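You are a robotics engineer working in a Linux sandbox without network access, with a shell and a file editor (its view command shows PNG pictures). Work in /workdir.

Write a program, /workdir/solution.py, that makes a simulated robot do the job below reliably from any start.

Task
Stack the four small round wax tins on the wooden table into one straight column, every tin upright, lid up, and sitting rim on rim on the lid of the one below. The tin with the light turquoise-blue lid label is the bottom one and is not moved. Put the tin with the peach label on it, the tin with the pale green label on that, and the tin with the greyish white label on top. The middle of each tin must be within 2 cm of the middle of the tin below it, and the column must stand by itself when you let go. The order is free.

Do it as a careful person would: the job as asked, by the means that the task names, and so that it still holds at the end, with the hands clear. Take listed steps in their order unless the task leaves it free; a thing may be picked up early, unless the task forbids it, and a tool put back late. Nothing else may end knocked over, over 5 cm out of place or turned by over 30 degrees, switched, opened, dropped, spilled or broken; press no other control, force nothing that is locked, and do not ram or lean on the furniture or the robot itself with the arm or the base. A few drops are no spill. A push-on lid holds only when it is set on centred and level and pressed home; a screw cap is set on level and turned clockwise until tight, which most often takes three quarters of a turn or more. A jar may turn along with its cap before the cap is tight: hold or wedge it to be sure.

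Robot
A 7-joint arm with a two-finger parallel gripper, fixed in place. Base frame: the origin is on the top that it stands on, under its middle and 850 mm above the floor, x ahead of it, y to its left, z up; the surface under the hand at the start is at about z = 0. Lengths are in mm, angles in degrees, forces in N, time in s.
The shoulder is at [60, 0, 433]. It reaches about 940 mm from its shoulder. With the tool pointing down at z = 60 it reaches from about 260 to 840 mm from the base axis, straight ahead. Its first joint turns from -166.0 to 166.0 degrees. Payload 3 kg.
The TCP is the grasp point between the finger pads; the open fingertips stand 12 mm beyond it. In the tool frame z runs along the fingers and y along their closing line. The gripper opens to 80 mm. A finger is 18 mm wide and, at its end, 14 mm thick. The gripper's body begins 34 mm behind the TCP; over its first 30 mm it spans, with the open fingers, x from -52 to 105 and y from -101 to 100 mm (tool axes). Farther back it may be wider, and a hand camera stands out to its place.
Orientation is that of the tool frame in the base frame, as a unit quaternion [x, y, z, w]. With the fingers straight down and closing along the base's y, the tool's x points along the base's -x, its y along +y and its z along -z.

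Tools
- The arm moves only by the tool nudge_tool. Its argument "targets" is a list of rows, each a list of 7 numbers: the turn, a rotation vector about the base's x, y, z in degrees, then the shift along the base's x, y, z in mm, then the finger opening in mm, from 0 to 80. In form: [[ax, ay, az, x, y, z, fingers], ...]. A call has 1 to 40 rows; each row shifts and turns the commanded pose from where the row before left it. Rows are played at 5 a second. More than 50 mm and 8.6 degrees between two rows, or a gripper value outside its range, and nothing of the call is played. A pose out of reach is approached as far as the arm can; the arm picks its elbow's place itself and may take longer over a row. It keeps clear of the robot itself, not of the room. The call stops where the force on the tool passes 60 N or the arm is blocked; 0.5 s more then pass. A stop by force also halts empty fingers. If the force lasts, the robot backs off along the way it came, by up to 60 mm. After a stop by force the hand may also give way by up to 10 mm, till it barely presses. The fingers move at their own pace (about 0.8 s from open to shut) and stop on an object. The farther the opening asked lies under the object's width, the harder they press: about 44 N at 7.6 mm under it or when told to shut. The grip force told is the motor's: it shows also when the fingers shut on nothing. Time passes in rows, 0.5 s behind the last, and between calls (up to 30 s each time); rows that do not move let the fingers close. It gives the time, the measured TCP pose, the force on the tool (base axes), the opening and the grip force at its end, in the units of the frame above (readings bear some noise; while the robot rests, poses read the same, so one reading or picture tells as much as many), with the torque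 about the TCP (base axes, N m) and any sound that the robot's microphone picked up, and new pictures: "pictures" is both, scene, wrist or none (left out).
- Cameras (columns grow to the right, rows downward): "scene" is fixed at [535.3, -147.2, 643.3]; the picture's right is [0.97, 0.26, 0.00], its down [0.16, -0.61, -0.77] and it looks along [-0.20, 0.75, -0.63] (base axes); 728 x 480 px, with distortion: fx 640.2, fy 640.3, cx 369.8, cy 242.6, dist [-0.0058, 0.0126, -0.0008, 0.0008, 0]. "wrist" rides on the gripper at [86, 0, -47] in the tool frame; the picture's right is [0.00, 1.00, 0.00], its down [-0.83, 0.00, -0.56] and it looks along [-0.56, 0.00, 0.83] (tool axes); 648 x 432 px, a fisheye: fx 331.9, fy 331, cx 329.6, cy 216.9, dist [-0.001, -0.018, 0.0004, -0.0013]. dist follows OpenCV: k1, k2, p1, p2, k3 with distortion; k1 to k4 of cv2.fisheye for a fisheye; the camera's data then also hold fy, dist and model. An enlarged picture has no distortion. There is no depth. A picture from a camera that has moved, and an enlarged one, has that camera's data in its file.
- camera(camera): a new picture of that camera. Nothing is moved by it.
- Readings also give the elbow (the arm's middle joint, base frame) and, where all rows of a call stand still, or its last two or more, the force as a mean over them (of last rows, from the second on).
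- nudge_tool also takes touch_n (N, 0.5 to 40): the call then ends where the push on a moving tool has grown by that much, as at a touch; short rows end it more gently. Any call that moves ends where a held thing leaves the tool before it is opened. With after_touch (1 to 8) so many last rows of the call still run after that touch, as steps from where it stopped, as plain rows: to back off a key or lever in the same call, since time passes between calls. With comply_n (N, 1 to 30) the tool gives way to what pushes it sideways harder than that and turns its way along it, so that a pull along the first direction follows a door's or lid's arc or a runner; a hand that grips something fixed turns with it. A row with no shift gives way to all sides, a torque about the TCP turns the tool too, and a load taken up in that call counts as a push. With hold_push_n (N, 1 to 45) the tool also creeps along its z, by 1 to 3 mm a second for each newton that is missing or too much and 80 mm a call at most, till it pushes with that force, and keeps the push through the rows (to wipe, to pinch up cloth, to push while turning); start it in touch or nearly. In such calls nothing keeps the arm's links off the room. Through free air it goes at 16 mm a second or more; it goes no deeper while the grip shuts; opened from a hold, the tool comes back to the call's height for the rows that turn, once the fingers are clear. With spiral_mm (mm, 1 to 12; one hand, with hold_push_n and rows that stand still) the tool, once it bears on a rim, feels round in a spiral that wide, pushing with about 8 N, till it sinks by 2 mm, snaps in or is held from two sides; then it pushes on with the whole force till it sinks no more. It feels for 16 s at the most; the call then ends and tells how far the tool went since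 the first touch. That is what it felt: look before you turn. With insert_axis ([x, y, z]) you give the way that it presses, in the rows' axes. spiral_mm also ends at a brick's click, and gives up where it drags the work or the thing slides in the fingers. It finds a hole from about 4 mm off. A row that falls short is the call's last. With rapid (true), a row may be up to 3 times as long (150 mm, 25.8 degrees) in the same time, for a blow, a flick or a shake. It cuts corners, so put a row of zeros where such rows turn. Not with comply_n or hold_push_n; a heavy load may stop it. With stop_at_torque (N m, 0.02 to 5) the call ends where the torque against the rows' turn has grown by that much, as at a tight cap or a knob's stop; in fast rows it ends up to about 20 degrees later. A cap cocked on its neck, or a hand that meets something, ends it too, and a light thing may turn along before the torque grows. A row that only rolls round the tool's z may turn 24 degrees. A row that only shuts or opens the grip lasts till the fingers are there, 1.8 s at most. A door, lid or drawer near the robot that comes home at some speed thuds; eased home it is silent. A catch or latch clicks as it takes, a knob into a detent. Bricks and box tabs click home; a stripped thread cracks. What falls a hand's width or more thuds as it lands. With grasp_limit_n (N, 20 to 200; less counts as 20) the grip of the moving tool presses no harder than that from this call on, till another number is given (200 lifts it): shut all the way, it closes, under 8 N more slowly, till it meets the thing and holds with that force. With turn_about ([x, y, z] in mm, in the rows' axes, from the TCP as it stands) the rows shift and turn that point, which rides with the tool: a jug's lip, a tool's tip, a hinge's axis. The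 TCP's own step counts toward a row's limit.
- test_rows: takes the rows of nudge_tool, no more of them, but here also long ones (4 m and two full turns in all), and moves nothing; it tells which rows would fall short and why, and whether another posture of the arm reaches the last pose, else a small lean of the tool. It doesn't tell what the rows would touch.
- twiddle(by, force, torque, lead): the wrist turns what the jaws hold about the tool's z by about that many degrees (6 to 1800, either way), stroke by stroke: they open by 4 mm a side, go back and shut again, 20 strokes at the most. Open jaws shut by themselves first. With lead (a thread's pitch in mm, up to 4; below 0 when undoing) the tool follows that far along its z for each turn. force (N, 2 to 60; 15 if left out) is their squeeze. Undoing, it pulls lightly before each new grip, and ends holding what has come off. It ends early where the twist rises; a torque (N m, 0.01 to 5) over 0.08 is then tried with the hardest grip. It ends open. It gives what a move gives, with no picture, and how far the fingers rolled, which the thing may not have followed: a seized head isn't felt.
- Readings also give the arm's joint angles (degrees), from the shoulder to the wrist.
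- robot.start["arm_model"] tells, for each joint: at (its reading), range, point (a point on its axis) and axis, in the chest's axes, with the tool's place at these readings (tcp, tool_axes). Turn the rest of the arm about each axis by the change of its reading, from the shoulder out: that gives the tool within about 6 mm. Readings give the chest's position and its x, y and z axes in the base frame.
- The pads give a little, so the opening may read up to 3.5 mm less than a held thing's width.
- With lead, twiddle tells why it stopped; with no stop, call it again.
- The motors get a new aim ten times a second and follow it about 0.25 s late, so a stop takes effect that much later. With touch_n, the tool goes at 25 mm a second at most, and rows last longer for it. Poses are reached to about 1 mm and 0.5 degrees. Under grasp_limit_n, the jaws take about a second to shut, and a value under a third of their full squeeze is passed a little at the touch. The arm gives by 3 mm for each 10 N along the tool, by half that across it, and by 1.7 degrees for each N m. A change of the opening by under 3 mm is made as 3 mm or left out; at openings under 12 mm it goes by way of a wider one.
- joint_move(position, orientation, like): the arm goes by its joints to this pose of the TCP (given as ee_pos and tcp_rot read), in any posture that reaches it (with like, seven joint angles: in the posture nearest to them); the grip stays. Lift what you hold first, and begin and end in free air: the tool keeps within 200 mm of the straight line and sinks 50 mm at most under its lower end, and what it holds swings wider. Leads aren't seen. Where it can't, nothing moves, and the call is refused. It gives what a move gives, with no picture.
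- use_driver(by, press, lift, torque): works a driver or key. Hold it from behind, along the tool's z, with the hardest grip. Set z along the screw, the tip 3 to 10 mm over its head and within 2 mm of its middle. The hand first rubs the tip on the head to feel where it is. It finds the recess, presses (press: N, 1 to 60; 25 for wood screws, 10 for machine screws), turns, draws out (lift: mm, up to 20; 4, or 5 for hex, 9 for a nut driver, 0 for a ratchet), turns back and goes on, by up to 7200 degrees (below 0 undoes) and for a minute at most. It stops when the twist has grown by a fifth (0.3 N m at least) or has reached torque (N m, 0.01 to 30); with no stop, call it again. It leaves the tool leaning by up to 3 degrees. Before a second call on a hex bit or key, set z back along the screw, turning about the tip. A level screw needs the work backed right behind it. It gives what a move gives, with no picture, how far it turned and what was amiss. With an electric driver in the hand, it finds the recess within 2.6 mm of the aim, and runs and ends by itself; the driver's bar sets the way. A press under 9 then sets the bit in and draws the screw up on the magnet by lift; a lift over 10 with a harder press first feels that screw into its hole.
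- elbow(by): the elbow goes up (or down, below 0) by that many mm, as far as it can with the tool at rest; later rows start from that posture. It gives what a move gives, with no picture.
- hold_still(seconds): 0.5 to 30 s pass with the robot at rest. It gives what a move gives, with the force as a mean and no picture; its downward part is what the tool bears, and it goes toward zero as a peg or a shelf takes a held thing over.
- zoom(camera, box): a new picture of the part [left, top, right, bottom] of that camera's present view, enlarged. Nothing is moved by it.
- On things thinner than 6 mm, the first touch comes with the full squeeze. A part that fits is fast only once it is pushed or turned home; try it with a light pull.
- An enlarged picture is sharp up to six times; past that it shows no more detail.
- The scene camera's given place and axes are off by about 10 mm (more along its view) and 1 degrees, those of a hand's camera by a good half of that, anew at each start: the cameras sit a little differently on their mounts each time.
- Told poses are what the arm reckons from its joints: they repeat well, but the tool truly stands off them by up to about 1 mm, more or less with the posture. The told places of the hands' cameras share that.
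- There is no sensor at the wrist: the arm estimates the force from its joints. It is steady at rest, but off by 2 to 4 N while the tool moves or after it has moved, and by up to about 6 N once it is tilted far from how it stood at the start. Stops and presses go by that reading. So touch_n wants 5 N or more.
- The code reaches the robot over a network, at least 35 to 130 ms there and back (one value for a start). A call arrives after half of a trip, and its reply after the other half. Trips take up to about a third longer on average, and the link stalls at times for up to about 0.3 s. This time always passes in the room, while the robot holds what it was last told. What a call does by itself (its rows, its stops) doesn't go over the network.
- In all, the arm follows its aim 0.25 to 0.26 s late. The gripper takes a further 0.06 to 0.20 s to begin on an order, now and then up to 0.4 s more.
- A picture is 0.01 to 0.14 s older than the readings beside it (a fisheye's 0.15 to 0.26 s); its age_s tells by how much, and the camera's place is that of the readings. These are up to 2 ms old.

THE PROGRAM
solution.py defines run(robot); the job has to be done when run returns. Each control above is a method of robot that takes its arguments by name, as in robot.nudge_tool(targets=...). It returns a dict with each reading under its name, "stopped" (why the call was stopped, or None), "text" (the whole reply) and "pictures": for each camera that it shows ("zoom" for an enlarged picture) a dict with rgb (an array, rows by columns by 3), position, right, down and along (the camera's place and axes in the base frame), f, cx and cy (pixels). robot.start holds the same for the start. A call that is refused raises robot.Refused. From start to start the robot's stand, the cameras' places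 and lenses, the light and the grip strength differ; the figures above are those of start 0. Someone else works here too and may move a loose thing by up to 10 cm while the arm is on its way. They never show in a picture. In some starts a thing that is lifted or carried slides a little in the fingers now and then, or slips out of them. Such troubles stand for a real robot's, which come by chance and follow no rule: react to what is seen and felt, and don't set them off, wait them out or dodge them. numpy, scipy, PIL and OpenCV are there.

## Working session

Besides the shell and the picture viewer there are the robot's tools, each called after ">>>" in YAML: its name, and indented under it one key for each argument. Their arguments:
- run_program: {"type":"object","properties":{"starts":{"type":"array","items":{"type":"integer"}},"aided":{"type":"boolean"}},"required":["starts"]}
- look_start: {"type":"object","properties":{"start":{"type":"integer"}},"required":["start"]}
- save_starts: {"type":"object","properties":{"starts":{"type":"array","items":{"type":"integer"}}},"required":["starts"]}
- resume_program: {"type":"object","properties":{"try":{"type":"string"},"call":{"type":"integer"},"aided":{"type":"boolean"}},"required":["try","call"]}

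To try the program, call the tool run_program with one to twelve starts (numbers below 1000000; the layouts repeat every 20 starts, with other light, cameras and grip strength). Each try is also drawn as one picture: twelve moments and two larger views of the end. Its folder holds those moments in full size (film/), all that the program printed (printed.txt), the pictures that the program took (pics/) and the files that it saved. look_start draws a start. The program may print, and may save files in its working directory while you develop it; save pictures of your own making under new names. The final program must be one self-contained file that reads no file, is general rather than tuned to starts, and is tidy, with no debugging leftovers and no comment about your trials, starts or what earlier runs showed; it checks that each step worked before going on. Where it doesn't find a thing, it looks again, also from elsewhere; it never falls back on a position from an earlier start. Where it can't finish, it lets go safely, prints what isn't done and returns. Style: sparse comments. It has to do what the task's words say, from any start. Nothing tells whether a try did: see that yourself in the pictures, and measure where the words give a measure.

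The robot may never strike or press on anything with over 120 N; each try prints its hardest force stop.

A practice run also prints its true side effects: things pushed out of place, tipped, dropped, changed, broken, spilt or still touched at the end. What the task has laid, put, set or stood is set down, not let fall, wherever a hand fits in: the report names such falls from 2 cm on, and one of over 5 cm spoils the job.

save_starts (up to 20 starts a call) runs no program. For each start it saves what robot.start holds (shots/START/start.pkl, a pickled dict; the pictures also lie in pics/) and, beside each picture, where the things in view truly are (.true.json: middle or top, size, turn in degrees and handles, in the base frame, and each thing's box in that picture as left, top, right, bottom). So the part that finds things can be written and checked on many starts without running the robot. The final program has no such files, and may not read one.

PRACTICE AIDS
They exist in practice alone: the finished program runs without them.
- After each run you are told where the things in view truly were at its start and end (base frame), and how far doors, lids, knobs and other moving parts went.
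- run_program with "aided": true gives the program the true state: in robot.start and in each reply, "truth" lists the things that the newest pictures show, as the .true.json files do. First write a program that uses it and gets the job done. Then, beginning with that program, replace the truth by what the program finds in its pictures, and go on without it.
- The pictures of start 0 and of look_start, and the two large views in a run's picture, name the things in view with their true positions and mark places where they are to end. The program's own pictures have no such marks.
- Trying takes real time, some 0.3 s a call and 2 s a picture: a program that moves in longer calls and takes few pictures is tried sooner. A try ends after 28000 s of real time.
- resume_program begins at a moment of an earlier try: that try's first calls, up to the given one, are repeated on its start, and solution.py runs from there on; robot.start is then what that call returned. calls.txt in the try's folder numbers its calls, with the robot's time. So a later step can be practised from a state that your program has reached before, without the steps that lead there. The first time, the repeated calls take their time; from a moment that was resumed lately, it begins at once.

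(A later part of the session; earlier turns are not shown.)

View /tmp/m.png

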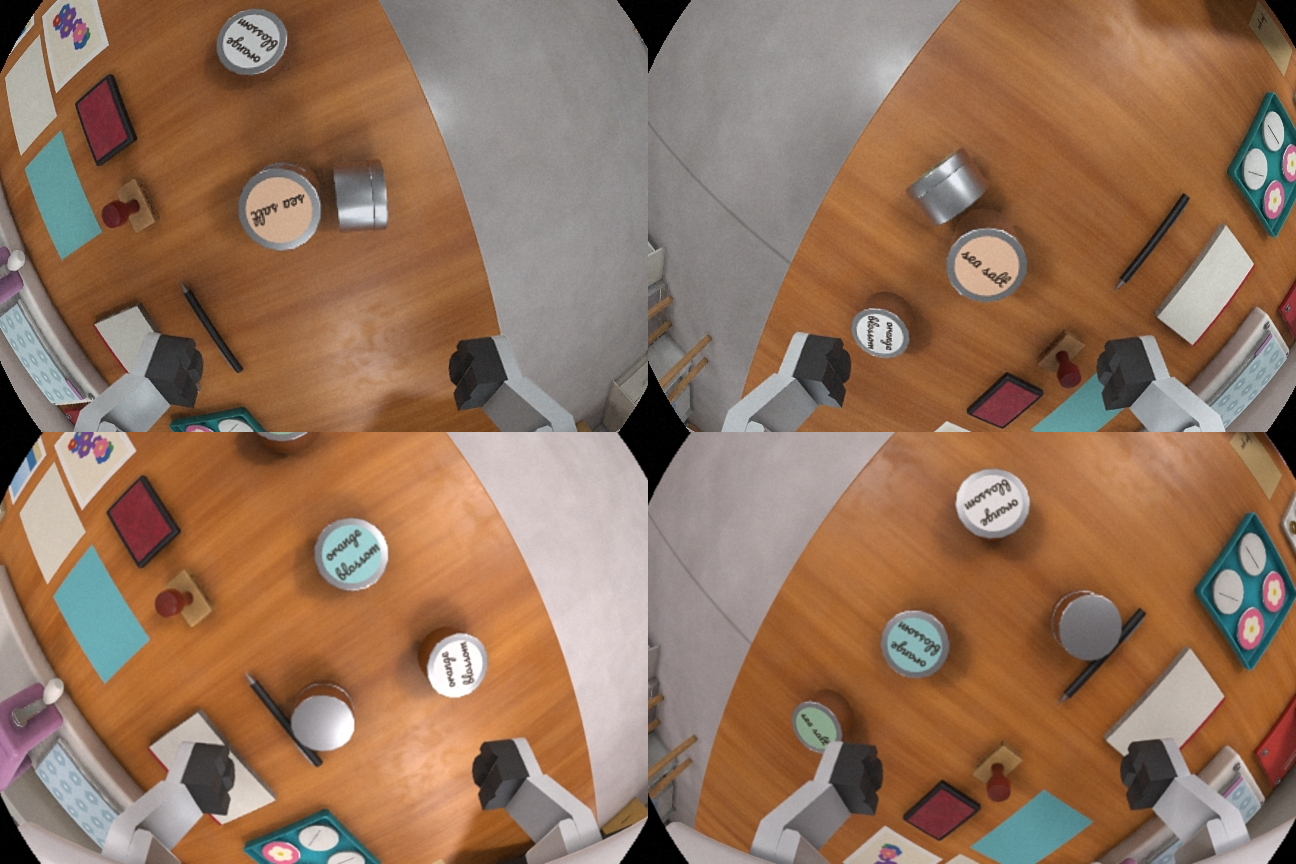

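```bash
cd /workdir && wc -l core.py && sed -n 1,420p core.py
```

```text
861 core.py
"""Stack four wax tins into one column: blue at the bottom, then peach, green and white."""
import copy
import itertools
from dataclasses import dataclass, replace

import cv2
import numpy as np
from scipy import ndimage
from scipy.optimize import least_squares
from scipy.spatial.transform import Rotation

ORDER = ("blue", "peach", "green", "white")
# Label hues in neutral light, as log(red / green) and log(blue / green).
HUES = {"blue": (-0.27, 0.02), "peach": (0.2, -0.21), "green": (-0.19, -0.13), "white": (0.0, 0.0)}
ROUGH_RADIUS = 33.0
ROUGH_HEIGHT = 42.0
# How far a tin may sit off the one below: the task's 20 mm, less the error of seeing.
LEEWAY = 17.0
UP = np.array([0.0, 0.0, 1.0])
# Some lean lets the camera see the held lid; more lean gives more reach.
LEANS = range(15, 41, 5)
# Boxes round the open fingertips, fingers, body and camera, in the tool frame.
HAND = np.array([[(-9, -54, -10), (9, 54, 12)], [(-12, -68, -34), (12, 68, -10)],
                 [(-55, -104, -200), (45, 104, -34)], [(0, -25, -130), (112, 25, -34)]], float)
# The outer corner of an open fingertip, in the tool frame.
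FINGERTIP = np.array([-11.0, -53.0, 12.0])
# Corners of the raised plate that is part of the robot's base.
PLATE = np.array([(-200, -125, 100), (140, -125, 100), (140, 225, 100), (-200, 225, 100)], float)


# ---------------------------------------------------------------- seeing

@dataclass
class Lid:
    centre: np.ndarray
    radius: float
    support: float
    ink: float
    hue: np.ndarray
    view: "View"

    @property
    def label(self):
        return np.array([*self.hue, 0.7 * self.ink])

    @property
    def distance(self):
        return np.linalg.norm(self.centre - self.view.position)

    def at_radius(self, radius):
        """Where the lid is along its line of sight if it truly has this radius."""
        return self.view.position + (self.centre - self.view.position) * radius / self.radius


class View:
    """A picture with its camera; mount is a correction (shift, turn) in the camera's axes."""

    def __init__(self, picture, mount=np.zeros(6)):
        self.picture = picture
        self.rgb = np.asarray(picture["rgb"], np.float32)
        axes = np.array([picture["right"], picture["down"], picture["along"]], float).T
        self.position = np.asarray(picture["position"], float) + axes @ mount[:3]
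        self.axes = axes @ Rotation.from_rotvec(mount[3:], degrees=True).as_matrix()

    def project(self, points):
        pic = self.picture
        x, y, z = np.moveaxis((points - self.position) @ self.axes, -1, 0)
        k = pic.get("dist", np.zeros(5))
        side = np.hypot(x, y) + 1e-9
        angle = np.arctan2(side, z)
        if pic.get("model") == "fisheye":
            scale = angle * np.polyval([k[3], k[2], k[1], k[0], 1], angle ** 2) / side
            u, v = x * scale, y * scale
        else:
            x, y = x / np.maximum(z, 1), y / np.maximum(z, 1)
            r2 = x * x + y * y
            scale = np.polyval([k[4], k[1], k[0], 1], r2)
            u = x * scale + 2 * k[2] * x * y + k[3] * (r2 + 2 * x * x)
            v = y * scale + 2 * k[3] * x * y + k[2] * (r2 + 2 * y * y)
        u = u * pic["f"] + pic["cx"]
        v = v * pic.get("fy", pic["f"]) + pic["cy"]
        rows, cols = self.rgb.shape[:2]
        seen = (angle < np.radians(60)) & (u >= 0) & (u <= cols - 1) & (v >= 0) & (v <= rows - 1)
        return np.clip(u, 0, cols - 1), np.clip(v, 0, rows - 1), seen

    def sample(self, points):
        """Colours at a 2-D array of points in the base frame, and which of them are in view."""
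        u, v, seen = self.project(points)
        return cv2.remap(self.rgb, u.astype(np.float32), v.astype(np.float32), cv2.INTER_LINEAR), seen


def level_grid(middle, half, step):
    ticks = np.arange(-half, half + step, step)
    x, y = np.meshgrid(ticks, ticks)
    return middle + np.stack([x, y, np.zeros_like(x)], -1)


def polar_grid(middle, radii, spokes=90):
    a = np.linspace(0, 2 * np.pi, spokes, endpoint=False)
    return middle + np.stack([np.cos(a), np.sin(a), 0 * a], -1)[:, None] * radii[None, :, None]


def woodiness(rgb):
    """High on the table and on the tins' walls, which mirror it; zero on a lid's grey ring."""
    return np.maximum(rgb[..., 0] - 1.15 * rgb[..., 2], 0)


def fit_circle(points, tolerance):
    """The circle that most of the points agree with: centre, radius and how many do."""
    terms = np.c_[2 * points, np.ones(len(points))]
    squares = (points ** 2).sum(1)

    def through(chosen):
        a, b, c = np.linalg.lstsq(terms[chosen], squares[chosen], rcond=None)[0]
        radius = np.sqrt(max(c + a * a + b * b, 0))
        return np.array([a, b]), radius, np.abs(np.hypot(*(points - [a, b]).T) - radius) < tolerance

    rng = np.random.default_rng(0)
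    fit = max((through(rng.choice(len(points), 3, replace=False)) for _ in range(40)),
              key=lambda f: f[2].sum())
    for _ in range(2):
        if fit[2].sum() >= 3:
            fit = through(fit[2])
    return fit[0], fit[1], fit[2].sum()


def fit_lid(view, centre, radius):
    """Trace a level lid's outer edge near the guess and read its label; None if there is none."""
    for _ in range(2):
        radii = radius * np.linspace(0.8, 1.25, 61)
        grid = polar_grid(centre, radii)
        rgb, seen = view.sample(grid)
        rise = ndimage.gaussian_filter1d(woodiness(rgb), 3, axis=1, order=1, mode="nearest")
        usable = seen.all(1) & (rise.max(1) > 0.8)
        if usable.sum() < 30:
            return None
        edge = grid[np.arange(len(grid)), rise.argmax(1)][usable]
        shift, radius, count = fit_circle((edge - centre)[:, :2], 0.035 * radius)
        if not 15 < radius < 60:
            return None
        centre = centre + [*shift, 0]
    disc = level_grid(centre, 0.7 * radius, radius / 40)
    inside = np.linalg.norm(disc - centre, axis=2) < 0.7 * radius
    rgb, seen = view.sample(disc)
    if seen[inside].mean() < 0.7:
        return None
    inside &= seen
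    light = rgb.sum(2)
    paper = np.median(rgb[inside & (light >= np.median(light[inside]))], axis=0) + 1
    ink = np.mean((light < 0.75 * ndimage.grey_closing(light, 13))[inside])
    return Lid(centre, radius, count / len(grid), ink, np.log(paper[[0, 2]] / paper[1]), view)


def find_lids(view, z, radius, slack=0.12):
    """All labelled lids of about this radius at about this height, the clearest first."""
    drop = view.position[2] - z
    if drop < 30:
        return []
    step = float(np.clip(drop / 250, 1.0, 2.5))
    grid = level_grid(np.array([*view.position[:2], z]), min(2.2 * drop, 1300), step)
    rgb, seen = view.sample(grid)
    wood = cv2.GaussianBlur(woodiness(rgb), (0, 0), 2.0 / step)
    gy, gx = np.gradient(wood, step)
    weight = seen / (np.hypot(gx, gy) + 3.0)
    gx, gy = (gx * weight).astype(np.float32), (gy * weight).astype(np.float32)
    n = int(1.5 * radius / step)
    ky, kx = np.mgrid[-n:n + 1, -n:n + 1] * step
    kr = np.hypot(kx, ky) + 1e-9
    sizes = radius * np.array([1 - slack * 0.7, 1, 1 + slack * 0.7])
    scores = []
    for size in sizes:
        ring = np.exp(-0.5 * ((kr - size) / 1.5) ** 2)
        ring /= ring.sum() * kr
        scores.append(cv2.filter2D(gx, -1, ring * kx) + cv2.filter2D(gy, -1, ring * ky))
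    score, which = np.max(scores, 0), np.argmax(scores, 0)
    peaks = np.argwhere((score > 0.25) & (score == ndimage.maximum_filter(score, n)))
    lids = []
    for peak in sorted(map(tuple, peaks), key=lambda p: -score[p])[:14]:
        lid = fit_lid(view, grid[peak], sizes[which[peak]])
        if (lid and lid.support > 0.5 and 0.04 < lid.ink < 0.5 and abs(lid.radius / radius - 1) < slack
                and all(np.linalg.norm(lid.centre - other.centre) > radius for other in lids)):
            lids.append(lid)
    return sorted(lids, key=lambda lid: -lid.support)


def group_sightings(lids):
    """Sort lids from several pictures into groups that show the same tin, the most seen first."""
    groups = []
    for lid in lids:
        for group in groups:
            if (np.linalg.norm(group[-1].centre - lid.centre) < 60
                    and np.linalg.norm(group[-1].label - lid.label) < 0.14):
                group.append(lid)
                break
        else:
            groups.append([lid])
    return sorted(groups, key=len, reverse=True)[:7]


def match_palette(groups):
    """How each label looks to this camera, whatever its colour cast; None unless all are seen."""
    reference = np.array([HUES[colour] for colour in ORDER])
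    reference -= reference.mean(0)
    labels = [np.median([lid.label for lid in group], axis=0) for group in groups]
    best, least = None, 0.12
    for chosen in itertools.permutations(labels, len(ORDER)):
        hues = np.array(chosen)[:, :2] - np.mean(chosen, axis=0)[:2]
        gain = np.clip((hues * reference).sum() / (reference ** 2).sum(), 0.6, 1.6)
        error = np.linalg.norm(hues / gain - reference, axis=1).max()
        if error < least:
            best, least = dict(zip(ORDER, chosen)), error
    return best


def calibrate(groups):
    """From lids seen from several sides: the hand camera's mount error, lid height and radius."""
    def errors(x):
        turn = Rotation.from_rotvec(x[3:6], degrees=True).as_matrix()
        out = [x[:3] / 12, x[3:6] / 1.0]
        for group, place in zip(groups, x[8:].reshape(-1, 2)):
            for lid in group:
                eye, axes = lid.view.position, lid.view.axes
                ray = axes @ turn @ axes.T @ (lid.at_radius(x[7]) - eye)
                miss = eye + axes @ x[:3] + ray - [*place, x[6]]
                miss -= 0.6 * ray * (miss @ ray) / (ray @ ray)
                out.append(miss * lid.support ** 2 / (0.5 + np.linalg.norm(lid.centre - eye) / 500))
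        return np.concatenate(out)

    first = groups[0][0]
    x = np.r_[np.zeros(6), first.centre[2], first.radius, np.ravel([g[0].centre[:2] for g in groups])]
    for loss in ("soft_l1", "cauchy"):
        x = least_squares(errors, x, loss=loss, f_scale=1.5).x
    return x[:6], x[6], x[7]


def edge_view(view, blur):
    """The same view, showing the strength of edges instead of colours."""
    soft = np.log(cv2.GaussianBlur(view.rgb, (0, 0), 1.5) + 15)
    slope = np.hypot(*np.gradient(soft, axis=(0, 1))).max(2)
    edges = copy.copy(view)
    edges.rgb = cv2.GaussianBlur(slope ** 2 / (slope ** 2 + 0.04 ** 2), (0, 0), blur)
    return edges


def lattice(*ticks):
    return np.stack(np.meshgrid(*ticks), -1).reshape(-1, len(ticks))


class HeldTin:
    """Follows a gripped tin's lid as it slides between the pads or tips about their closing line."""

    def __init__(self, colour, lid, radius, view, position, rotation):
        self.colour = colour
        self.lid = rotation.inv().apply(lid - position) * [1, 0, 1]
        self.up = rotation.inv().apply(UP)
        self.ahead = np.cross(self.up, [0, 1, 0])
        self.slide = np.zeros(3)  # mm ahead, mm up, degrees of tip
        self.first = (view, position, rotation)
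        spots = lattice(*[np.arange(-1.1, 1.1, 0.045) * radius] * 2)
        self.spots = spots[(np.hypot(*spots.T) < 1.1 * radius) & (spots[:, 0] > -0.2 * radius)]
        self.spots = self.spots[view.project(self.points(self.slide[None], position, rotation))[2][0]]

    def slid(self, x, z, slide):
        """Where a point x ahead of the lid's middle and z above it gets to, seen from the TCP."""
        x, z, tip = x + self.lid @ self.ahead, z + self.lid @ self.up, np.radians(slide[2])
        return slide[0] + x * np.cos(tip) - z * np.sin(tip), slide[1] + x * np.sin(tip) + z * np.cos(tip)

    def points(self, slides, position, rotation):
        ahead, up, across = rotation.apply([self.ahead, self.up, [0, 1, 0]])
        x, z = self.slid(self.spots[:, :1], 0, slides.T[:, :, None, None])
        return position + x * ahead + z * up + self.spots[:, 1:] * across

    def patterns(self, slides, blur, view, position, rotation):
        values, seen = edge_view(view, blur).sample(self.points(slides, position, rotation))
        values = seen * (values - (values * seen).sum(1, keepdims=True) / (seen.sum(1, keepdims=True) + 1))
        return values / (np.linalg.norm(values, axis=1, keepdims=True) + 1e-6)

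    def track(self, view, position, rotation):
        shifts = np.arange(-15, 16, 2.5)
        trials = lattice(shifts, shifts, np.arange(-36, 37, 4))
        for blur, step in ((5, 1.2), (3, 0.7), (2, 0.4), (1, 0.3), (1, 0)):
            wanted = self.patterns(np.zeros((1, 3)), blur, *self.first)[0]
            match = self.patterns(trials, blur, view, position, rotation) @ wanted
            match -= np.abs(trials - self.slide) @ [0.004, 0.004, 0.001]
            best = trials[np.argsort(-match)[:12]]
            trials = (best[:, None] + step * lattice(*[[-1, 0, 1]] * 3) * [1, 1, 2]).reshape(-1, 3)
        print("   slide", best[0], round(match.max(), 2))  # DEV
        if match.max() > 0.35:
            self.slide = best[0]

    def foot(self, height):
        """The middle of the tin's bottom in the tool frame."""
        x, z = self.slid(0, -height, self.slide)
        return x * self.ahead + z * self.up


# ---------------------------------------------------------------- moving

class Setback(Exception):
    """A step did not work out; it can be tried again."""


class Stuck(Exception):
    """The job cannot be finished."""


@dataclass
class Pose:
    """twist: where the hand camera stands, 0 away from the shoulder and -180 toward it.
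    lean: how far the fingers point from straight down toward the camera's side.
    roll: a turn about the fingers' own direction; without it their closing line is level."""
    position: np.ndarray
    twist: float
    lean: float
    roll: float = 0.0

    def at(self, position):
        return replace(self, position=np.asarray(position, float))

    def at_height(self, z):
        return self.at([*self.position[:2], z])

    def raised(self, by):
        return self.at(self.position + by * UP)


class Arm:
    OPEN = 80.0

    def __init__(self, robot):
        self.robot = robot
        self.state = robot.start
        self.opening = self.OPEN
        self.roll = 0.0
        model = robot.start["arm_model"]
        shoulder, elbow, wrist = np.array(model["point"])[[1, 3, 5]]
        self.shoulder = shoulder + robot.start["chest position"]
        self.span = np.linalg.norm(elbow - shoulder) + np.linalg.norm(wrist - elbow)
        hand = np.array(model["tcp"]) - wrist
        self.hand_length = abs(hand @ self.rotation.apply(UP))
        self.hand_offset = np.sqrt(hand @ hand - self.hand_length ** 2)

    @property
    def position(self):
        return np.array(self.state["ee_pos"], float)

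    @property
    def rotation(self):
        return Rotation.from_quat(self.state["tcp_rot"])

    @property
    def pose(self):
        x, y, z = (self.rotation * Rotation.from_rotvec(-self.roll * UP, degrees=True)).as_matrix().T
        twist = np.degrees(np.arctan2(y[0], -y[1])) - self.bearing(self.position)
        return Pose(self.position, (twist + 315) % 360 - 315, np.degrees(np.arctan2(x[2], -z[2])), self.roll)

    def bearing(self, point):
        return np.degrees(np.arctan2(point[1] - self.shoulder[1], point[0] - self.shoulder[0]))

    def outward(self, point):
        way = (point - self.shoulder) * [1, 1, 0]
        return way / np.linalg.norm(way)

    def rotation_at(self, pose):
        angles = [self.bearing(pose.position) + pose.twist, 180, pose.lean]
        return Rotation.from_euler("ZXY", angles, degrees=True) * Rotation.from_rotvec(pose.roll * UP, degrees=True)

    def stretch(self, pose):
        """The distance from shoulder to wrist that the pose needs."""
        axis = self.rotation_at(pose).apply(UP)
        way = pose.position - self.hand_length * axis - self.shoulder
        return np.hypot(way @ axis, np.linalg.norm(np.cross(way, axis)) - self.hand_offset)

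    def back_bend(self, pose):
        """Roughly by how many degrees the hand must bend up from the forearm; the wrist allows little."""
        axis, out = self.rotation_at(pose).apply(UP), self.outward(pose.position)
        way = pose.position - self.hand_length * axis - self.shoulder
        forearm = np.arctan2(way[2], way @ out) - np.arccos(min(1, self.stretch(pose) / self.span))
        return np.degrees(np.arctan2(axis[2], axis @ out) - forearm)

    def rows(self, waypoints, step, turn_step=7.5):
        """Rows through the waypoints, swinging round the shoulder and easing in and out of each."""
        def polar(pose):
            return np.array([np.linalg.norm((pose.position - self.shoulder)[:2]), self.bearing(pose.position),
                             pose.position[2], pose.twist, pose.lean, pose.roll])

        rows, last, rotation = [], self.pose, self.rotation
        for goal in waypoints:
            a, b = polar(last), polar(goal)
            out, swing, rise, twist, lean, roll = b - a
            length = np.linalg.norm([out, np.radians(swing) * max(a[0], b[0]), rise])
            angle = np.hypot(swing + twist, lean) + abs(roll)
            count = int(1.3 * max(length / step, angle / turn_step)) + 1
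            t = np.arange(1, count + 1) / count
            for share in t - 0.3 * np.sin(2 * np.pi * t) / (2 * np.pi):
                r, bearing, z, *angles = a + (b - a) * share
                flat = self.shoulder[:2] + r * np.array([np.cos(np.radians(bearing)), np.sin(np.radians(bearing))])
                pose = Pose(np.array([*flat, z]), *angles)
                turn = (self.rotation_at(pose) * rotation.inv()).as_rotvec(degrees=True)
                turn *= min(1, 1.12 * turn_step / (np.linalg.norm(turn) + 1e-9))
                rows.append([*turn, *(pose.position - last.position), self.opening])
                last, rotation = pose, Rotation.from_rotvec(turn, degrees=True) * rotation
        return rows

    def play(self, rows, **options):
        """Returns why the rows were stopped, or None."""
        for first in range(0, len(rows), 40):
            self.state = self.robot.nudge_tool(targets=np.array(rows[first:first + 40]).tolist(), **options)
            if self.state["stopped"]:
                break
        return self.state["stopped"]

    def move(self, *waypoints, step=40, **options):
        rows = self.rows(waypoints, step)
        self.roll = waypoints[-1].roll
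        return self.play(rows, **options)

    def reaches(self, *waypoints):
        rows = np.array(self.rows(waypoints, step=150, turn_step=30)[:40])
        return "short" not in self.robot.test_rows(targets=rows.tolist())["text"]
```

```bash
cd /workdir && sed -n 421,900p core.py
```

```text
    def move_unwound(self, pose):
        """Go to the pose by the joints, into the posture with the elbow up and the forearm unrolled."""
        self.state = self.robot.joint_move(
            position=pose.position.tolist(), orientation=self.rotation_at(pose).as_quat().tolist(),
            like=[float(self.bearing(pose.position)), 30, 0, 110, 0, 30, float(-180 - pose.twist)])
        self.roll = pose.roll

    def grip(self, *openings):
        self.opening = openings[-1]
        self.play([[0] * 6 + [opening] for opening in openings for _ in range(2)])
        return self.state["width"]

    def picture(self):
        """The hand camera's picture lags, so the arm rests a moment first."""
        self.play([[0] * 6 + [self.opening]], pictures="wrist")
        return self.state["pictures"]["wrist"]


# ---------------------------------------------------------------- the job

class Stacker:
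    def __init__(self, robot):
        self.robot = robot
        self.arm = Arm(robot)
        self.mount = np.zeros(6)
        self.radius = ROUGH_RADIUS
        self.height = ROUGH_HEIGHT
        self.lid_z = ROUGH_HEIGHT  # of a tin that stands on the table
        self.palette = None
        self.tins = {}  # colour: the middle of its lid, as last seen
        self.vacated = []  # places on the table that tins were taken from
        self.blocked = []  # grasps that met something on the way down
        self.strokes = 0  # made to draw a far tin nearer
        self.held = None
        self.dropped = None

    # ---- getting about

    def check_hold(self):
        state = self.arm.state
        if self.held and (state["width"] < 1.4 * self.radius or "left the tool" in (state["stopped"] or "")):
            self.dropped, self.held = self.held.colour, None
            self.tins[self.dropped] = self.arm.position
            raise Setback(f"the {self.dropped} tin slipped out of the fingers")

    def go(self, *waypoints, tolerance=4, **options):
        for _ in range(2):
            stopped = self.arm.move(*waypoints, **options)
            self.check_hold()
            if stopped:
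                raise Setback(stopped)
            miss = np.linalg.norm(self.arm.position - waypoints[-1].position)
            if miss < tolerance:
                return
            if miss > 45:
                break
            waypoints = waypoints[-1:]
        raise Setback("the arm fell short of its goal")

    def feel_down(self, pose, depth, force=6):
        """Lower through the pose until something is touched; returns whether it was."""
        stopped = self.arm.move(pose.raised(-depth), step=2.2, touch_n=force)
        self.check_hold()
        return bool(stopped)

    def skyline(self):
        return max([self.lid_z] + [lid[2] for lid in self.tins.values()])

    def unwind(self, goal):
        """A move by the joints swings the hand, so it is made well above the tins."""
        here = self.arm.pose
        z = max(self.skyline() + 150, here.position[2])
        self.go(here.at_height(z))
        self.arm.move_unwound(goal.at_height(z))
        self.check_hold()

    def travel(self, goal):
        """Up, across and down, so that hand and load pass over all tins."""
        z = self.skyline() + 55
        over = goal.at_height(z) if goal.position[2] < z - 8 else goal
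        route = [self.arm.pose.at_height(z), over] if self.arm.position[2] < z - 8 else [over]
        if not self.arm.reaches(*route, goal):
            self.unwind(goal)
            route = [over]
        self.go(*route, tolerance=12, step=25 if self.held else 40)
        if over is not goal:
            self.go(goal, tolerance=12, step=6, touch_n=10)

    def room(self, pose, lid):
        """The least gap from the open hand to the robot's plate and the tins beside this lid."""
        rim = polar_grid(np.zeros(3), self.radius * np.array([0, 0.5, 1]), 24).reshape(-1, 3)
        tops = [other + rim for other in self.tins.values() if np.linalg.norm((other - lid)[:2]) > self.radius]
        tops = np.concatenate(tops + [np.linspace(PLATE, np.roll(PLATE, 1, 0), 30).reshape(-1, 3)])
        points = np.concatenate([tops - down * UP for down in range(0, 81, 20)])
        local = self.arm.rotation_at(pose).inv().apply(points - pose.position)[:, None]
        outside = np.maximum(HAND[:, 0] - local, local - HAND[:, 1])
        return (np.linalg.norm(np.maximum(outside, 0), axis=2) + np.minimum(outside.max(2), 0)).min()

    def overflight(self, goal, lid):
        """By how much a tin carried straight to the goal would pass over this lid."""
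        path = np.linspace(self.arm.position, goal.position, 20)
        return max(0, 2 * self.radius - np.linalg.norm((path - lid)[:, :2], axis=1).min())

    def choose_pose(self, lid, leans, approach):
        """A hand pose round a tin with this lid: in reach, with room, and with little turning."""
        now = self.arm.pose.twist

        def cost(pose):
            stretch, room = self.arm.stretch(pose), self.room(pose, lid)
            failed = sum(np.linalg.norm(old.position - pose.position) < 20 and abs(old.twist - pose.twist) < 40
                         for old in self.blocked)
            strain = (10 * max(0, stretch - self.arm.span + 15) + max(0, 380 - stretch)
                      + 2 * max(0, self.arm.back_bend(approach(pose)) - 5))
            risk = (3 * max(0, 25 - room) + 10 * max(0, 8 - room) + 60 * failed
                    + 0.3 * self.overflight(approach(pose), lid))
            return strain + risk + 0.05 * abs(pose.twist - now) + 0.2 * pose.lean + 2 * pose.position[2]

        poses = sorted((Pose(lid - depth * UP, twist, lean) for twist in range(-225, 1, 15)
                        for lean in leans for depth in {20 - lean / 5, 12}), key=cost)
        if self.arm.stretch(poses[0]) > self.arm.span - 15:
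            return poses[0]
        return next((pose for pose in poses[:12] if self.arm.reaches(approach(pose), pose)), poses[0])

    def above(self, pose):
        return pose.raised(70)

    def beside(self, pose):
        """From here the camera sees the landing place past the held tin."""
        ahead = np.cross(UP, self.arm.rotation_at(pose).apply([0, 1, 0]))
        return pose.at(pose.position - (2 * self.radius + 6) * ahead + 32 * UP)

    # ---- finding the tins

    def rough_middle(self):
        """Roughly where the tins are; the hand rises and turns until a camera shows some."""
        for twist in (None, -180, -90, 0, -270):
            if twist is not None:
                self.travel(Pose(np.array([*self.arm.position[:2], 380.0]), twist, 0))
            for camera in ("scene", "wrist"):
                view = View(self.robot.camera(camera=camera)["pictures"][camera])
                lids = find_lids(view, self.lid_z, self.radius, 0.2)[:len(ORDER)]
                clear = [lid.centre for lid in lids if lid.support > 0.7]
                if clear:
                    return np.mean(clear, axis=0)
        raise Stuck("no tin was found")

    def survey(self, altitude):
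        """See the tins from several sides, to tell them apart and to correct the hand camera."""
        middle = self.rough_middle()
        outward = self.arm.outward(middle)
        distance = (middle - self.arm.shoulder) @ outward
        middle += (np.clip(distance, 470, 640) - distance) * outward
        lids, pictures = [], []
        for out, twist, lean in ((-120, -180, 0), (-100, -90, 0), (100, -90, 0), (0, -60, 35), (100, 0, 10)):
            self.travel(Pose(middle + out * outward + altitude * UP, twist, lean))
            pictures.append(self.arm.picture())
            lids += find_lids(View(pictures[-1]), self.lid_z, self.radius, 0.22)
        groups = group_sightings(lids)
        self.palette = match_palette(groups)
        if not self.palette:
            raise Setback("the four labels were not all seen")
        self.mount, self.lid_z, self.radius = calibrate(groups)
        self.height = ROUGH_HEIGHT * self.radius / ROUGH_RADIUS
        print("calib", [len(g) for g in groups], self.mount, self.lid_z, self.radius)  # DEV
        if len(self.note(pictures, [0])) < len(ORDER):
            self.palette = None
            raise Setback("the four tins were not all placed")

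    def level(self, lid):
        return max(0, round((lid[2] - self.lid_z) / self.height))

    def unlikeness(self, lid, colour):
        stood_there = colour in self.tins and np.linalg.norm(lid.at_radius(self.radius) - self.tins[colour]) < 15
        return np.linalg.norm(lid.label - self.palette[colour]) - 0.08 * stood_there

    def note(self, pictures, levels, sought=None):
        """Update the tins' places from pictures of the hand camera; returns the colours seen."""
        lids = [lid for picture in pictures for level in levels
                for lid in find_lids(View(picture, self.mount), self.lid_z + level * self.height, self.radius)]
        seen = set()
        for lid in sorted(lids, key=lambda lid: lid.distance / lid.support ** 4):
            colour = min(ORDER, key=lambda colour: self.unlikeness(lid, colour))
            if colour in seen or self.unlikeness(lid, colour) > 0.16 or (self.held and colour == self.held.colour):
                continue
            seen.add(colour)
            centre = lid.at_radius(self.radius)
            trusted = colour == sought or (lid.support > 0.6 and lid.distance < 200)
            print("   saw", colour, centre, round(lid.support, 2), round(self.unlikeness(lid, colour), 2), trusted)  # DEV
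            if trusted or colour not in self.tins or np.linalg.norm(centre - self.tins[colour]) > 25:
                self.relocate(colour, centre)
        return seen

    def relocate(self, colour, centre):
        """A stacked tin that turns up elsewhere at the same height was moved with its column."""
        index = ORDER.index(colour)
        if self.seated(colour, self.radius) and self.level(centre) == index:
            shift = centre - self.tins[colour]
            if np.linalg.norm(shift) > self.radius:
                for lower in ORDER[:index]:
                    self.tins[lower] = self.tins[lower] + shift
        self.tins[colour] = centre

    def sees(self, colour):
        """Look for this tin with the hand camera, and see how a held one sits."""
        picture = self.arm.picture()
        if self.held:
            self.check_slide(picture)
        top = max(map(self.level, self.tins.values()))
        return colour in self.note([picture], range(min(top + 2, len(ORDER))), colour)

    def search(self, colour):
        """Look from higher up: where the tin was, at each lid the scene camera shows, and round about."""
        last = self.tins[colour]

        def places():
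            yield last, np.clip(self.arm.pose.twist, -180, 0)
            scene = View(self.robot.camera(camera="scene")["pictures"]["scene"])
            others = [lid for other, lid in self.tins.items() if other != colour]
            lids = [lid.centre for lid in find_lids(scene, self.lid_z, self.radius, 0.2)]
            for lid in sorted(lids, key=lambda lid: -np.linalg.norm(others - lid, axis=1).min())[:2]:
                yield lid, -45
            yield last, -150
            yield np.mean(others, axis=0), -90

        for place, twist in places():
            pose = Pose(np.array([*place[:2], self.lid_z + 220]), twist, self.arm.pose.lean if self.held else 20)
            while self.arm.stretch(pose) > self.arm.span - 20:
                pose = pose.at(pose.position - 10 * self.arm.outward(place))
            self.travel(pose)
            if self.sees(colour):
                return
        raise Stuck(f"the {colour} tin is nowhere to be seen standing lid up")

    def seated(self, colour, tolerance):
        index = ORDER.index(colour)
        if index == 0 or any(lower not in self.tins for lower in ORDER[:index + 1]):
            return False
        offset = self.tins[colour] - self.tins[ORDER[index - 1]]
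        return np.linalg.norm(offset[:2]) < tolerance and abs(offset[2] - self.height) < 12

    # ---- handling the tins

    def grasp_for(self, lid):
        """The grasp round a tin's middle, or as near as the arm gets, and how far short that is."""
        pose = self.choose_pose(lid, LEANS, self.above)
        for short in range(0, 600, 3):
            grasp = pose.at(pose.position - short * self.arm.outward(lid))
            if self.arm.stretch(grasp) < self.arm.span - max(2, 8 - short / 1.5):
                break
        return grasp, short

    def fingertip_on(self, lid):
        """The pose that lays the outer fingertip as far onto the lid as the arm reaches, or None."""
        for past_middle in np.arange(12, 2 - self.radius, -1):
            spot = lid + past_middle * self.arm.outward(lid)
            poses = []
            for twist, lean in itertools.product(range(-42, -20, 3), range(52, 63, 2)):
                pose = Pose(spot, twist, lean, roll=-8)
                for _ in range(2):
                    pose = pose.at(spot - self.arm.rotation_at(pose).apply(FINGERTIP))
                poses.append(pose)
            pose = min(poses, key=self.arm.stretch)
            if self.arm.stretch(pose) < self.arm.span - 2:
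                print("   tip", past_middle, pose)  # DEV
                return pose
        return None

    def draw_nearer(self, colour):
        """Slide a tin that is too far to grasp a little toward the robot, with a fingertip on its lid."""
        lid = self.tins[colour]
        stroke = -18 * self.arm.outward(lid)
        pose = self.fingertip_on(lid)
        self.strokes += 1
        if pose is None or self.strokes > 7 or self.room(pose.at(pose.position + stroke), lid) < 0:
            raise Stuck(f"the {colour} tin is out of reach")
        self.travel(pose.raised(10))
        self.feel_down(pose, 8, force=5)
        pose = self.arm.pose.raised(-1)
        self.arm.move(pose, pose.at(pose.position + stroke), step=2.5, touch_n=12)
        self.go(self.arm.pose.raised(10), step=3)
        self.tins[colour] = lid + stroke

    def pick(self, colour):
        for _ in range(12):
            if abs(self.arm.state["joint angles"][4]) > 105:
                self.unwind(Pose(self.arm.position, np.clip(self.arm.pose.twist, -180, -15), LEANS[0]))
            lid = self.tins[colour]
            grasp, short = self.grasp_for(lid)
            self.travel(self.above(grasp))
            if not self.sees(colour):
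                self.search(colour)
            elif np.linalg.norm(self.tins[colour] - lid) < 4:
                if short < 10:
                    break
                self.draw_nearer(colour)
        else:
            raise Setback(f"the hand did not get over the {colour} tin")
        grasp = grasp.at(grasp.position + self.tins[colour] - lid)
        print("grasp", colour, grasp, round(self.room(grasp, lid)), round(self.arm.stretch(grasp) - self.arm.span))  # DEV
        try:
            self.go(grasp.raised(45), grasp, step=6, touch_n=8)
        except Setback:
            self.blocked.append(grasp)
            raise
        if abs(self.arm.grip(0) - 2 * self.radius + 1) > 4.5:
            raise Setback(f"the fingers did not close on the middle of the {colour} tin")
        view = View(self.arm.picture(), self.mount)
        lid = self.tins.pop(colour)
        if self.level(lid) == 0:
            self.vacated.append(lid)
        self.held = HeldTin(colour, lid, self.radius, view, self.arm.position, self.arm.rotation)

    def check_slide(self, picture):
        self.check_hold()
        self.held.track(View(picture, self.mount), self.arm.position, self.arm.rotation)
        if abs(self.held.slide[2]) > 20:
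            raise Setback(f"the {self.held.colour} tin has tipped too far in the fingers")

    def landing(self, pose, spot):
        """The pose, shifted so that the held tin just touches down with its bottom round the spot."""
        sag = self.radius * abs(np.sin(np.radians(self.held.slide[2])))
        return pose.at(spot + sag * UP - self.arm.rotation_at(pose).apply(self.held.foot(self.height)))

    def release(self, spot):
        self.arm.grip(2 * self.radius - 1.5, 2 * self.radius + 2, Arm.OPEN)
        self.tins[self.held.colour] = spot + self.height * UP
        self.held = None
        self.go(self.above(self.arm.pose), step=20)

    def place(self, colour):
        column = ORDER[:ORDER.index(colour)]
        below = column[-1]
        for _ in range(5):
            lid = self.tins[below]
            pose = self.choose_pose(lid + self.height * UP, [self.arm.pose.lean], self.beside)
            self.travel(self.beside(self.landing(pose, lid)))
            if not self.sees(below):
                self.search(below)
            elif np.linalg.norm(self.tins[below] - lid) < 12:
                break
        else:
            raise Setback(f"the hand did not get to the {below} tin")
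        if not all(self.seated(lower, LEEWAY) for lower in column[1:]):
            raise Setback("the column has come apart")
        lid = self.tins[below]
        self.go(self.landing(pose, lid).raised(15), step=25)
        if self.sees(below) and np.linalg.norm(self.tins[below] - lid) > 12:
            raise Setback(f"the {below} tin is no longer under the hand")
        pose = self.landing(pose, lid)
        self.go(pose.raised(9), step=4, touch_n=6)
        if not self.feel_down(pose, 10):
            raise Setback(f"the {colour} tin did not touch down on the {below} one")
        print("touch", self.arm.position - pose.position)  # DEV
        self.release(lid)
        if not self.sees(colour):
            self.search(colour)
        print("placed", colour, self.tins[colour] - self.tins[below])  # DEV

    def put_back(self):
        """Set the held tin down on a free place on the table."""
        def crowding(place):
            gap = min(np.linalg.norm((place - lid)[:2]) for lid in self.tins.values())
            return 10 * max(0, 120 - gap) + np.linalg.norm(place - self.arm.position)

        place = min(self.vacated, key=crowding)
        pose = self.choose_pose(place, [self.arm.pose.lean], self.above)
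        spot = place - self.height * UP
        while self.arm.stretch(self.landing(pose, spot).raised(-10)) > self.arm.span - 5:
            spot = spot - 2 * self.arm.outward(spot)
        pose = self.landing(pose, spot)
        self.travel(pose.raised(20))
        if not self.feel_down(pose, 15):
            raise Setback("the table was not felt")
        self.release(spot)

    def free_hand(self):
        if self.held:
            self.put_back()
        elif self.arm.opening != Arm.OPEN:
            self.arm.grip(Arm.OPEN)

    def next_tin(self, tolerance):
        """The lowest tin that is not in its place; one that already bears the next gets more leeway."""
        for colour, upper in itertools.zip_longest(ORDER[1:], ORDER[2:]):
            covered = upper and self.seated(upper, self.radius)
            if not self.seated(colour, LEEWAY if covered else tolerance):
                return colour
        return None

    def inspect_column(self):
        top = ORDER[-1]
        self.travel(self.choose_pose(self.tins[top], LEANS, self.above).raised(110))
        if not self.sees(top):
            self.search(top)

    def work(self):
        for turn in range(20):
            # A tin that sits visibly off centre is set again, but not for ever.
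            tolerance = 7 if turn < 10 else LEEWAY
            try:
                self.free_hand()
                if not self.palette:
                    if turn > 3:
                        raise Stuck("the four tins could not be told apart")
                    self.survey(180 + 30 * turn)
                if self.dropped:
                    self.search(self.dropped)
                    self.dropped = None
                if not self.next_tin(tolerance):
                    self.inspect_column()
                colour = self.next_tin(tolerance)
                if not colour:
                    return
                self.pick(colour)
                self.place(colour)
            except (Setback, self.robot.Refused) as trouble:
                print(f"Trying again: {trouble}")
        raise Stuck("too many setbacks")

    def withdraw(self):
        try:
            self.free_hand()
        except (Setback, self.robot.Refused) as trouble:
            print(f"Letting go on the spot: {trouble}")
            if self.held:
                self.arm.move(self.arm.pose.at_height(self.lid_z - self.height), step=4, touch_n=8)
            self.arm.grip(Arm.OPEN)
        here = self.arm.pose
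        self.arm.move(here.at_height(max(here.position[2], self.lid_z + 260)))


def run(robot):
    job = Stacker(robot)
    try:
        job.work()
        print("The four tins stand in one column.")
    except Stuck as trouble:
        left = [colour for colour in ORDER[1:] if colour == job.dropped or not job.seated(colour, LEEWAY)]
        print(f"Not done: {trouble}. Not stacked: {', '.join(left) or 'none, but the column is unconfirmed'}.")
    job.withdraw()
```

```bash
cd /workdir && sed -i 's/tolerance = 7 if turn < 10 else LEEWAY/tolerance = 9 if turn < 10 else LEEWAY/' core.py && grep -v '# DEV' core.py > solution.py && python -m py_compile solution.py && (python -m pyflakes solution.py 2>/dev/null; grep -n "print\|open(" solution.py; awk 'length>120' solution.py | wc -l); ls; ls shots | wc -l; cat shots/3/pics/*scene*.true.json | head -60; cat summ2.py
```

```text
831:                print(f"Trying again: {trouble}")
838:            print(f"Letting go on the spot: {trouble}")
850:        print("The four tins stand in one column.")
853:        print(f"Not done: {trouble}. Not stacked: {', '.join(left) or 'none, but the column is unconfirmed'}.")
0
__pycache__
core.py
core_old.py
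dev_far.py
dev_loop.py
dev_tail.py
e1.py
ed.py
held.py
mont.py
pics
runs
shots
solution.py
start0
summ.py
summ2.py
t1.py
t2.py
t3.py
t4.py
t5.py
t6.py
t7.py
vis.py
60
{"time_s": 0.0, "things": [{"name": "candle tin", "centre": [593.0, 576.0, 16.0], "size": [66.0, 64.0, 42.0], "yaw": -46.0, "tilt": 0, "foot_top_z": [-5.0, 37.0], "box": [378, 370, 425, 427]}, {"name": "candle tin", "centre": [465.0, 493.0, 16.0], "size": [66.0, 64.0, 42.0], "yaw": -46.0, "tilt": 0, "foot_top_z": [-5.0, 37.0], "box": [368, 287, 410, 336]}, {"name": "candle tin", "centre": [379.0, 366.0, 16.0], "size": [66.0, 64.0, 42.0], "yaw": -46.0, "tilt": 0, "foot_top_z": [-5.0, 37.0], "box": [328, 231, 366, 273]}, {"name": "candle tin", "centre": [265.0, 297.0, 16.0], "size": [66.0, 64.0, 42.0], "yaw": -46.0, "tilt": 0, "foot_top_z": [-5.0, 37.0], "box": [329, 186, 362, 223]}, {"name": "fine liner", "centre": [274.0, 530.0, 0.0], "size": [139.0, 13.0, 11.0], "yaw": 44.0, "tilt": 0, "foot_top_z": [-5.0, 6.0], "box": [437, 225, 469, 278]}, {"name": "pin back", "centre": [97.0, 462.0, 2.0], "size": [56.0, 55.0, 6.0], "yaw": -16.0, "tilt": 0, "foot_top_z": [-1.0, 5.0], "box": [441, 178, 468, 196]}, {"name": "note pad", "centre": [177.0, 616.0, 1.0], "size": [148.0, 105.0, 12.0], "yaw": 44.0, "tilt": 0, "foot_top_z": [-5.0, 7.0], "box": [473, 202, 561, 269]}, {"name": "badge shell", "centre": [49.0, 510.0, 2.0], "size": [58.0, 57.0, 6.0], "yaw": -46.0, "tilt": 0, "foot_top_z": [-1.0, 5.0], "box": [470, 172, 498, 190]}, {"name": "badge parts tray", "centre": [48.0, 461.0, 4.0], "size": [150.0, 150.0, 18.0], "yaw": -46.0, "tilt": 0, "foot_top_z": [-5.0, 13.0], "box": [419, 146, 510, 203]}, {"name": "pin back", "centre": [47.0, 413.0, 2.0], "size": [56.0, 55.0, 6.0], "yaw": -46.0, "tilt": 0, "foot_top_z": [-1.0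, 5.0], "box": [429, 160, 455, 177]}, {"name": "badge shell", "centre": [-1.0, 461.0, 2.0], "size": [58.0, 57.0, 6.0], "yaw": -46.0, "tilt": 0, "foot_top_z": [-1.0, 5.0], "box": [457, 154, 483, 172]}, {"name": "thanks stamp", "centre": [396.0, 649.0, 29.0], "size": [54.0, 32.0, 68.0], "yaw": 44.0, "tilt": 0, "foot_top_z": [-5.0, 63.0], "box": [479, 293, 513, 339]}, {"name": "brass eyelet", "centre": [-69.0, 364.0, 1.0], "size": [21.0, 20.0, 4.0], "yaw": -46.0, "tilt": 0, "foot_top_z": [-1.0, 3.0], "box": [437, 134, 446, 141]}, {"name": "gift tag", "centre": [-3.0, 271.0, -5.0], "corners": [[57.0, 260.0, -5.0], [-14.0, 331.0, -5.0], [-63.0, 282.0, -5.0], [7.0, 211.0, -5.0]], "top_z": -5.0, "own_corners": [[7.0, 211.0, -5.0], [57.0, 260.0, -5.0], [-14.0, 331.0, -5.0], [-63.0, 282.0, -5.0]], "lies_open": 1.0, "box": [370, 132, 419, 155]}, {"name": "brass eyelet", "centre": [-94.0, 389.0, 1.0], "size": [21.0, 20.0, 4.0], "yaw": -46.0, "tilt": 0, "foot_top_z": [-1.0, 3.0], "box": [451, 132, 460, 138]}, {"name": "embosser crank", "centre": [256.0, 835.0, 70.0], "handles": [[267.0, 824.0, 55.0]], "moves": "turns", "axis": [-0.7, 0.71, 0.0], "pivot": [238.0, 854.0, 110.0], "now": 0.0, "shut_open": [0.0, 1440.0], "box": [620, 247, 675, 293]}]}import sys,re,glob,numpy as np
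def nums(l): return np.array([float(x) for x in re.findall(r'-?\d+\.?\d*',l)])
for p in sorted(sum((glob.glob(f'runs/{a}/trace.txt') for a in sys.argv[1:]),[])):
    print('==',p[5:-10]);last={};n=''
    for l in open(p):
        l=l.rstrip()
        if l.startswith('#'): n=l.split()[0]
        if l.startswith('   saw'):
            c=l.split()[1];v=nums(l)
            if c in last and np.linalg.norm(last[c]-v[:3])>20 : print(n,l,'was',last[c])
            elif v[4]>.09: print(n,l)
            last[c]=v[:3];continue
        if l.startswith(('   TRUE','calib','The four')): continue
        if l.startswith('#'):
            if ' n=0 ' not in l and 'short' not in l and ('{' not in l or 'force on the tool changed' in l): continue
        if l.startswith('   slide'):
            v=nums(l)
            if abs(v[:2]).max()<1.5 and abs(v[2])<3 and v[3]>.6: continue
        if l.startswith('touch') and abs(nums(l)).max()<3: continue
        if l.startswith('placed') and abs(nums(l)-[0,0,42]).max()<2.5: continue
        if l.startswith('grasp'):
            last.pop(l.split()[1],0);v=nums(l)
            if v[-2]>15: continue
        print(n if l[0]!='#' else '',l.replace('Pose(position=array(','')[:230])
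```

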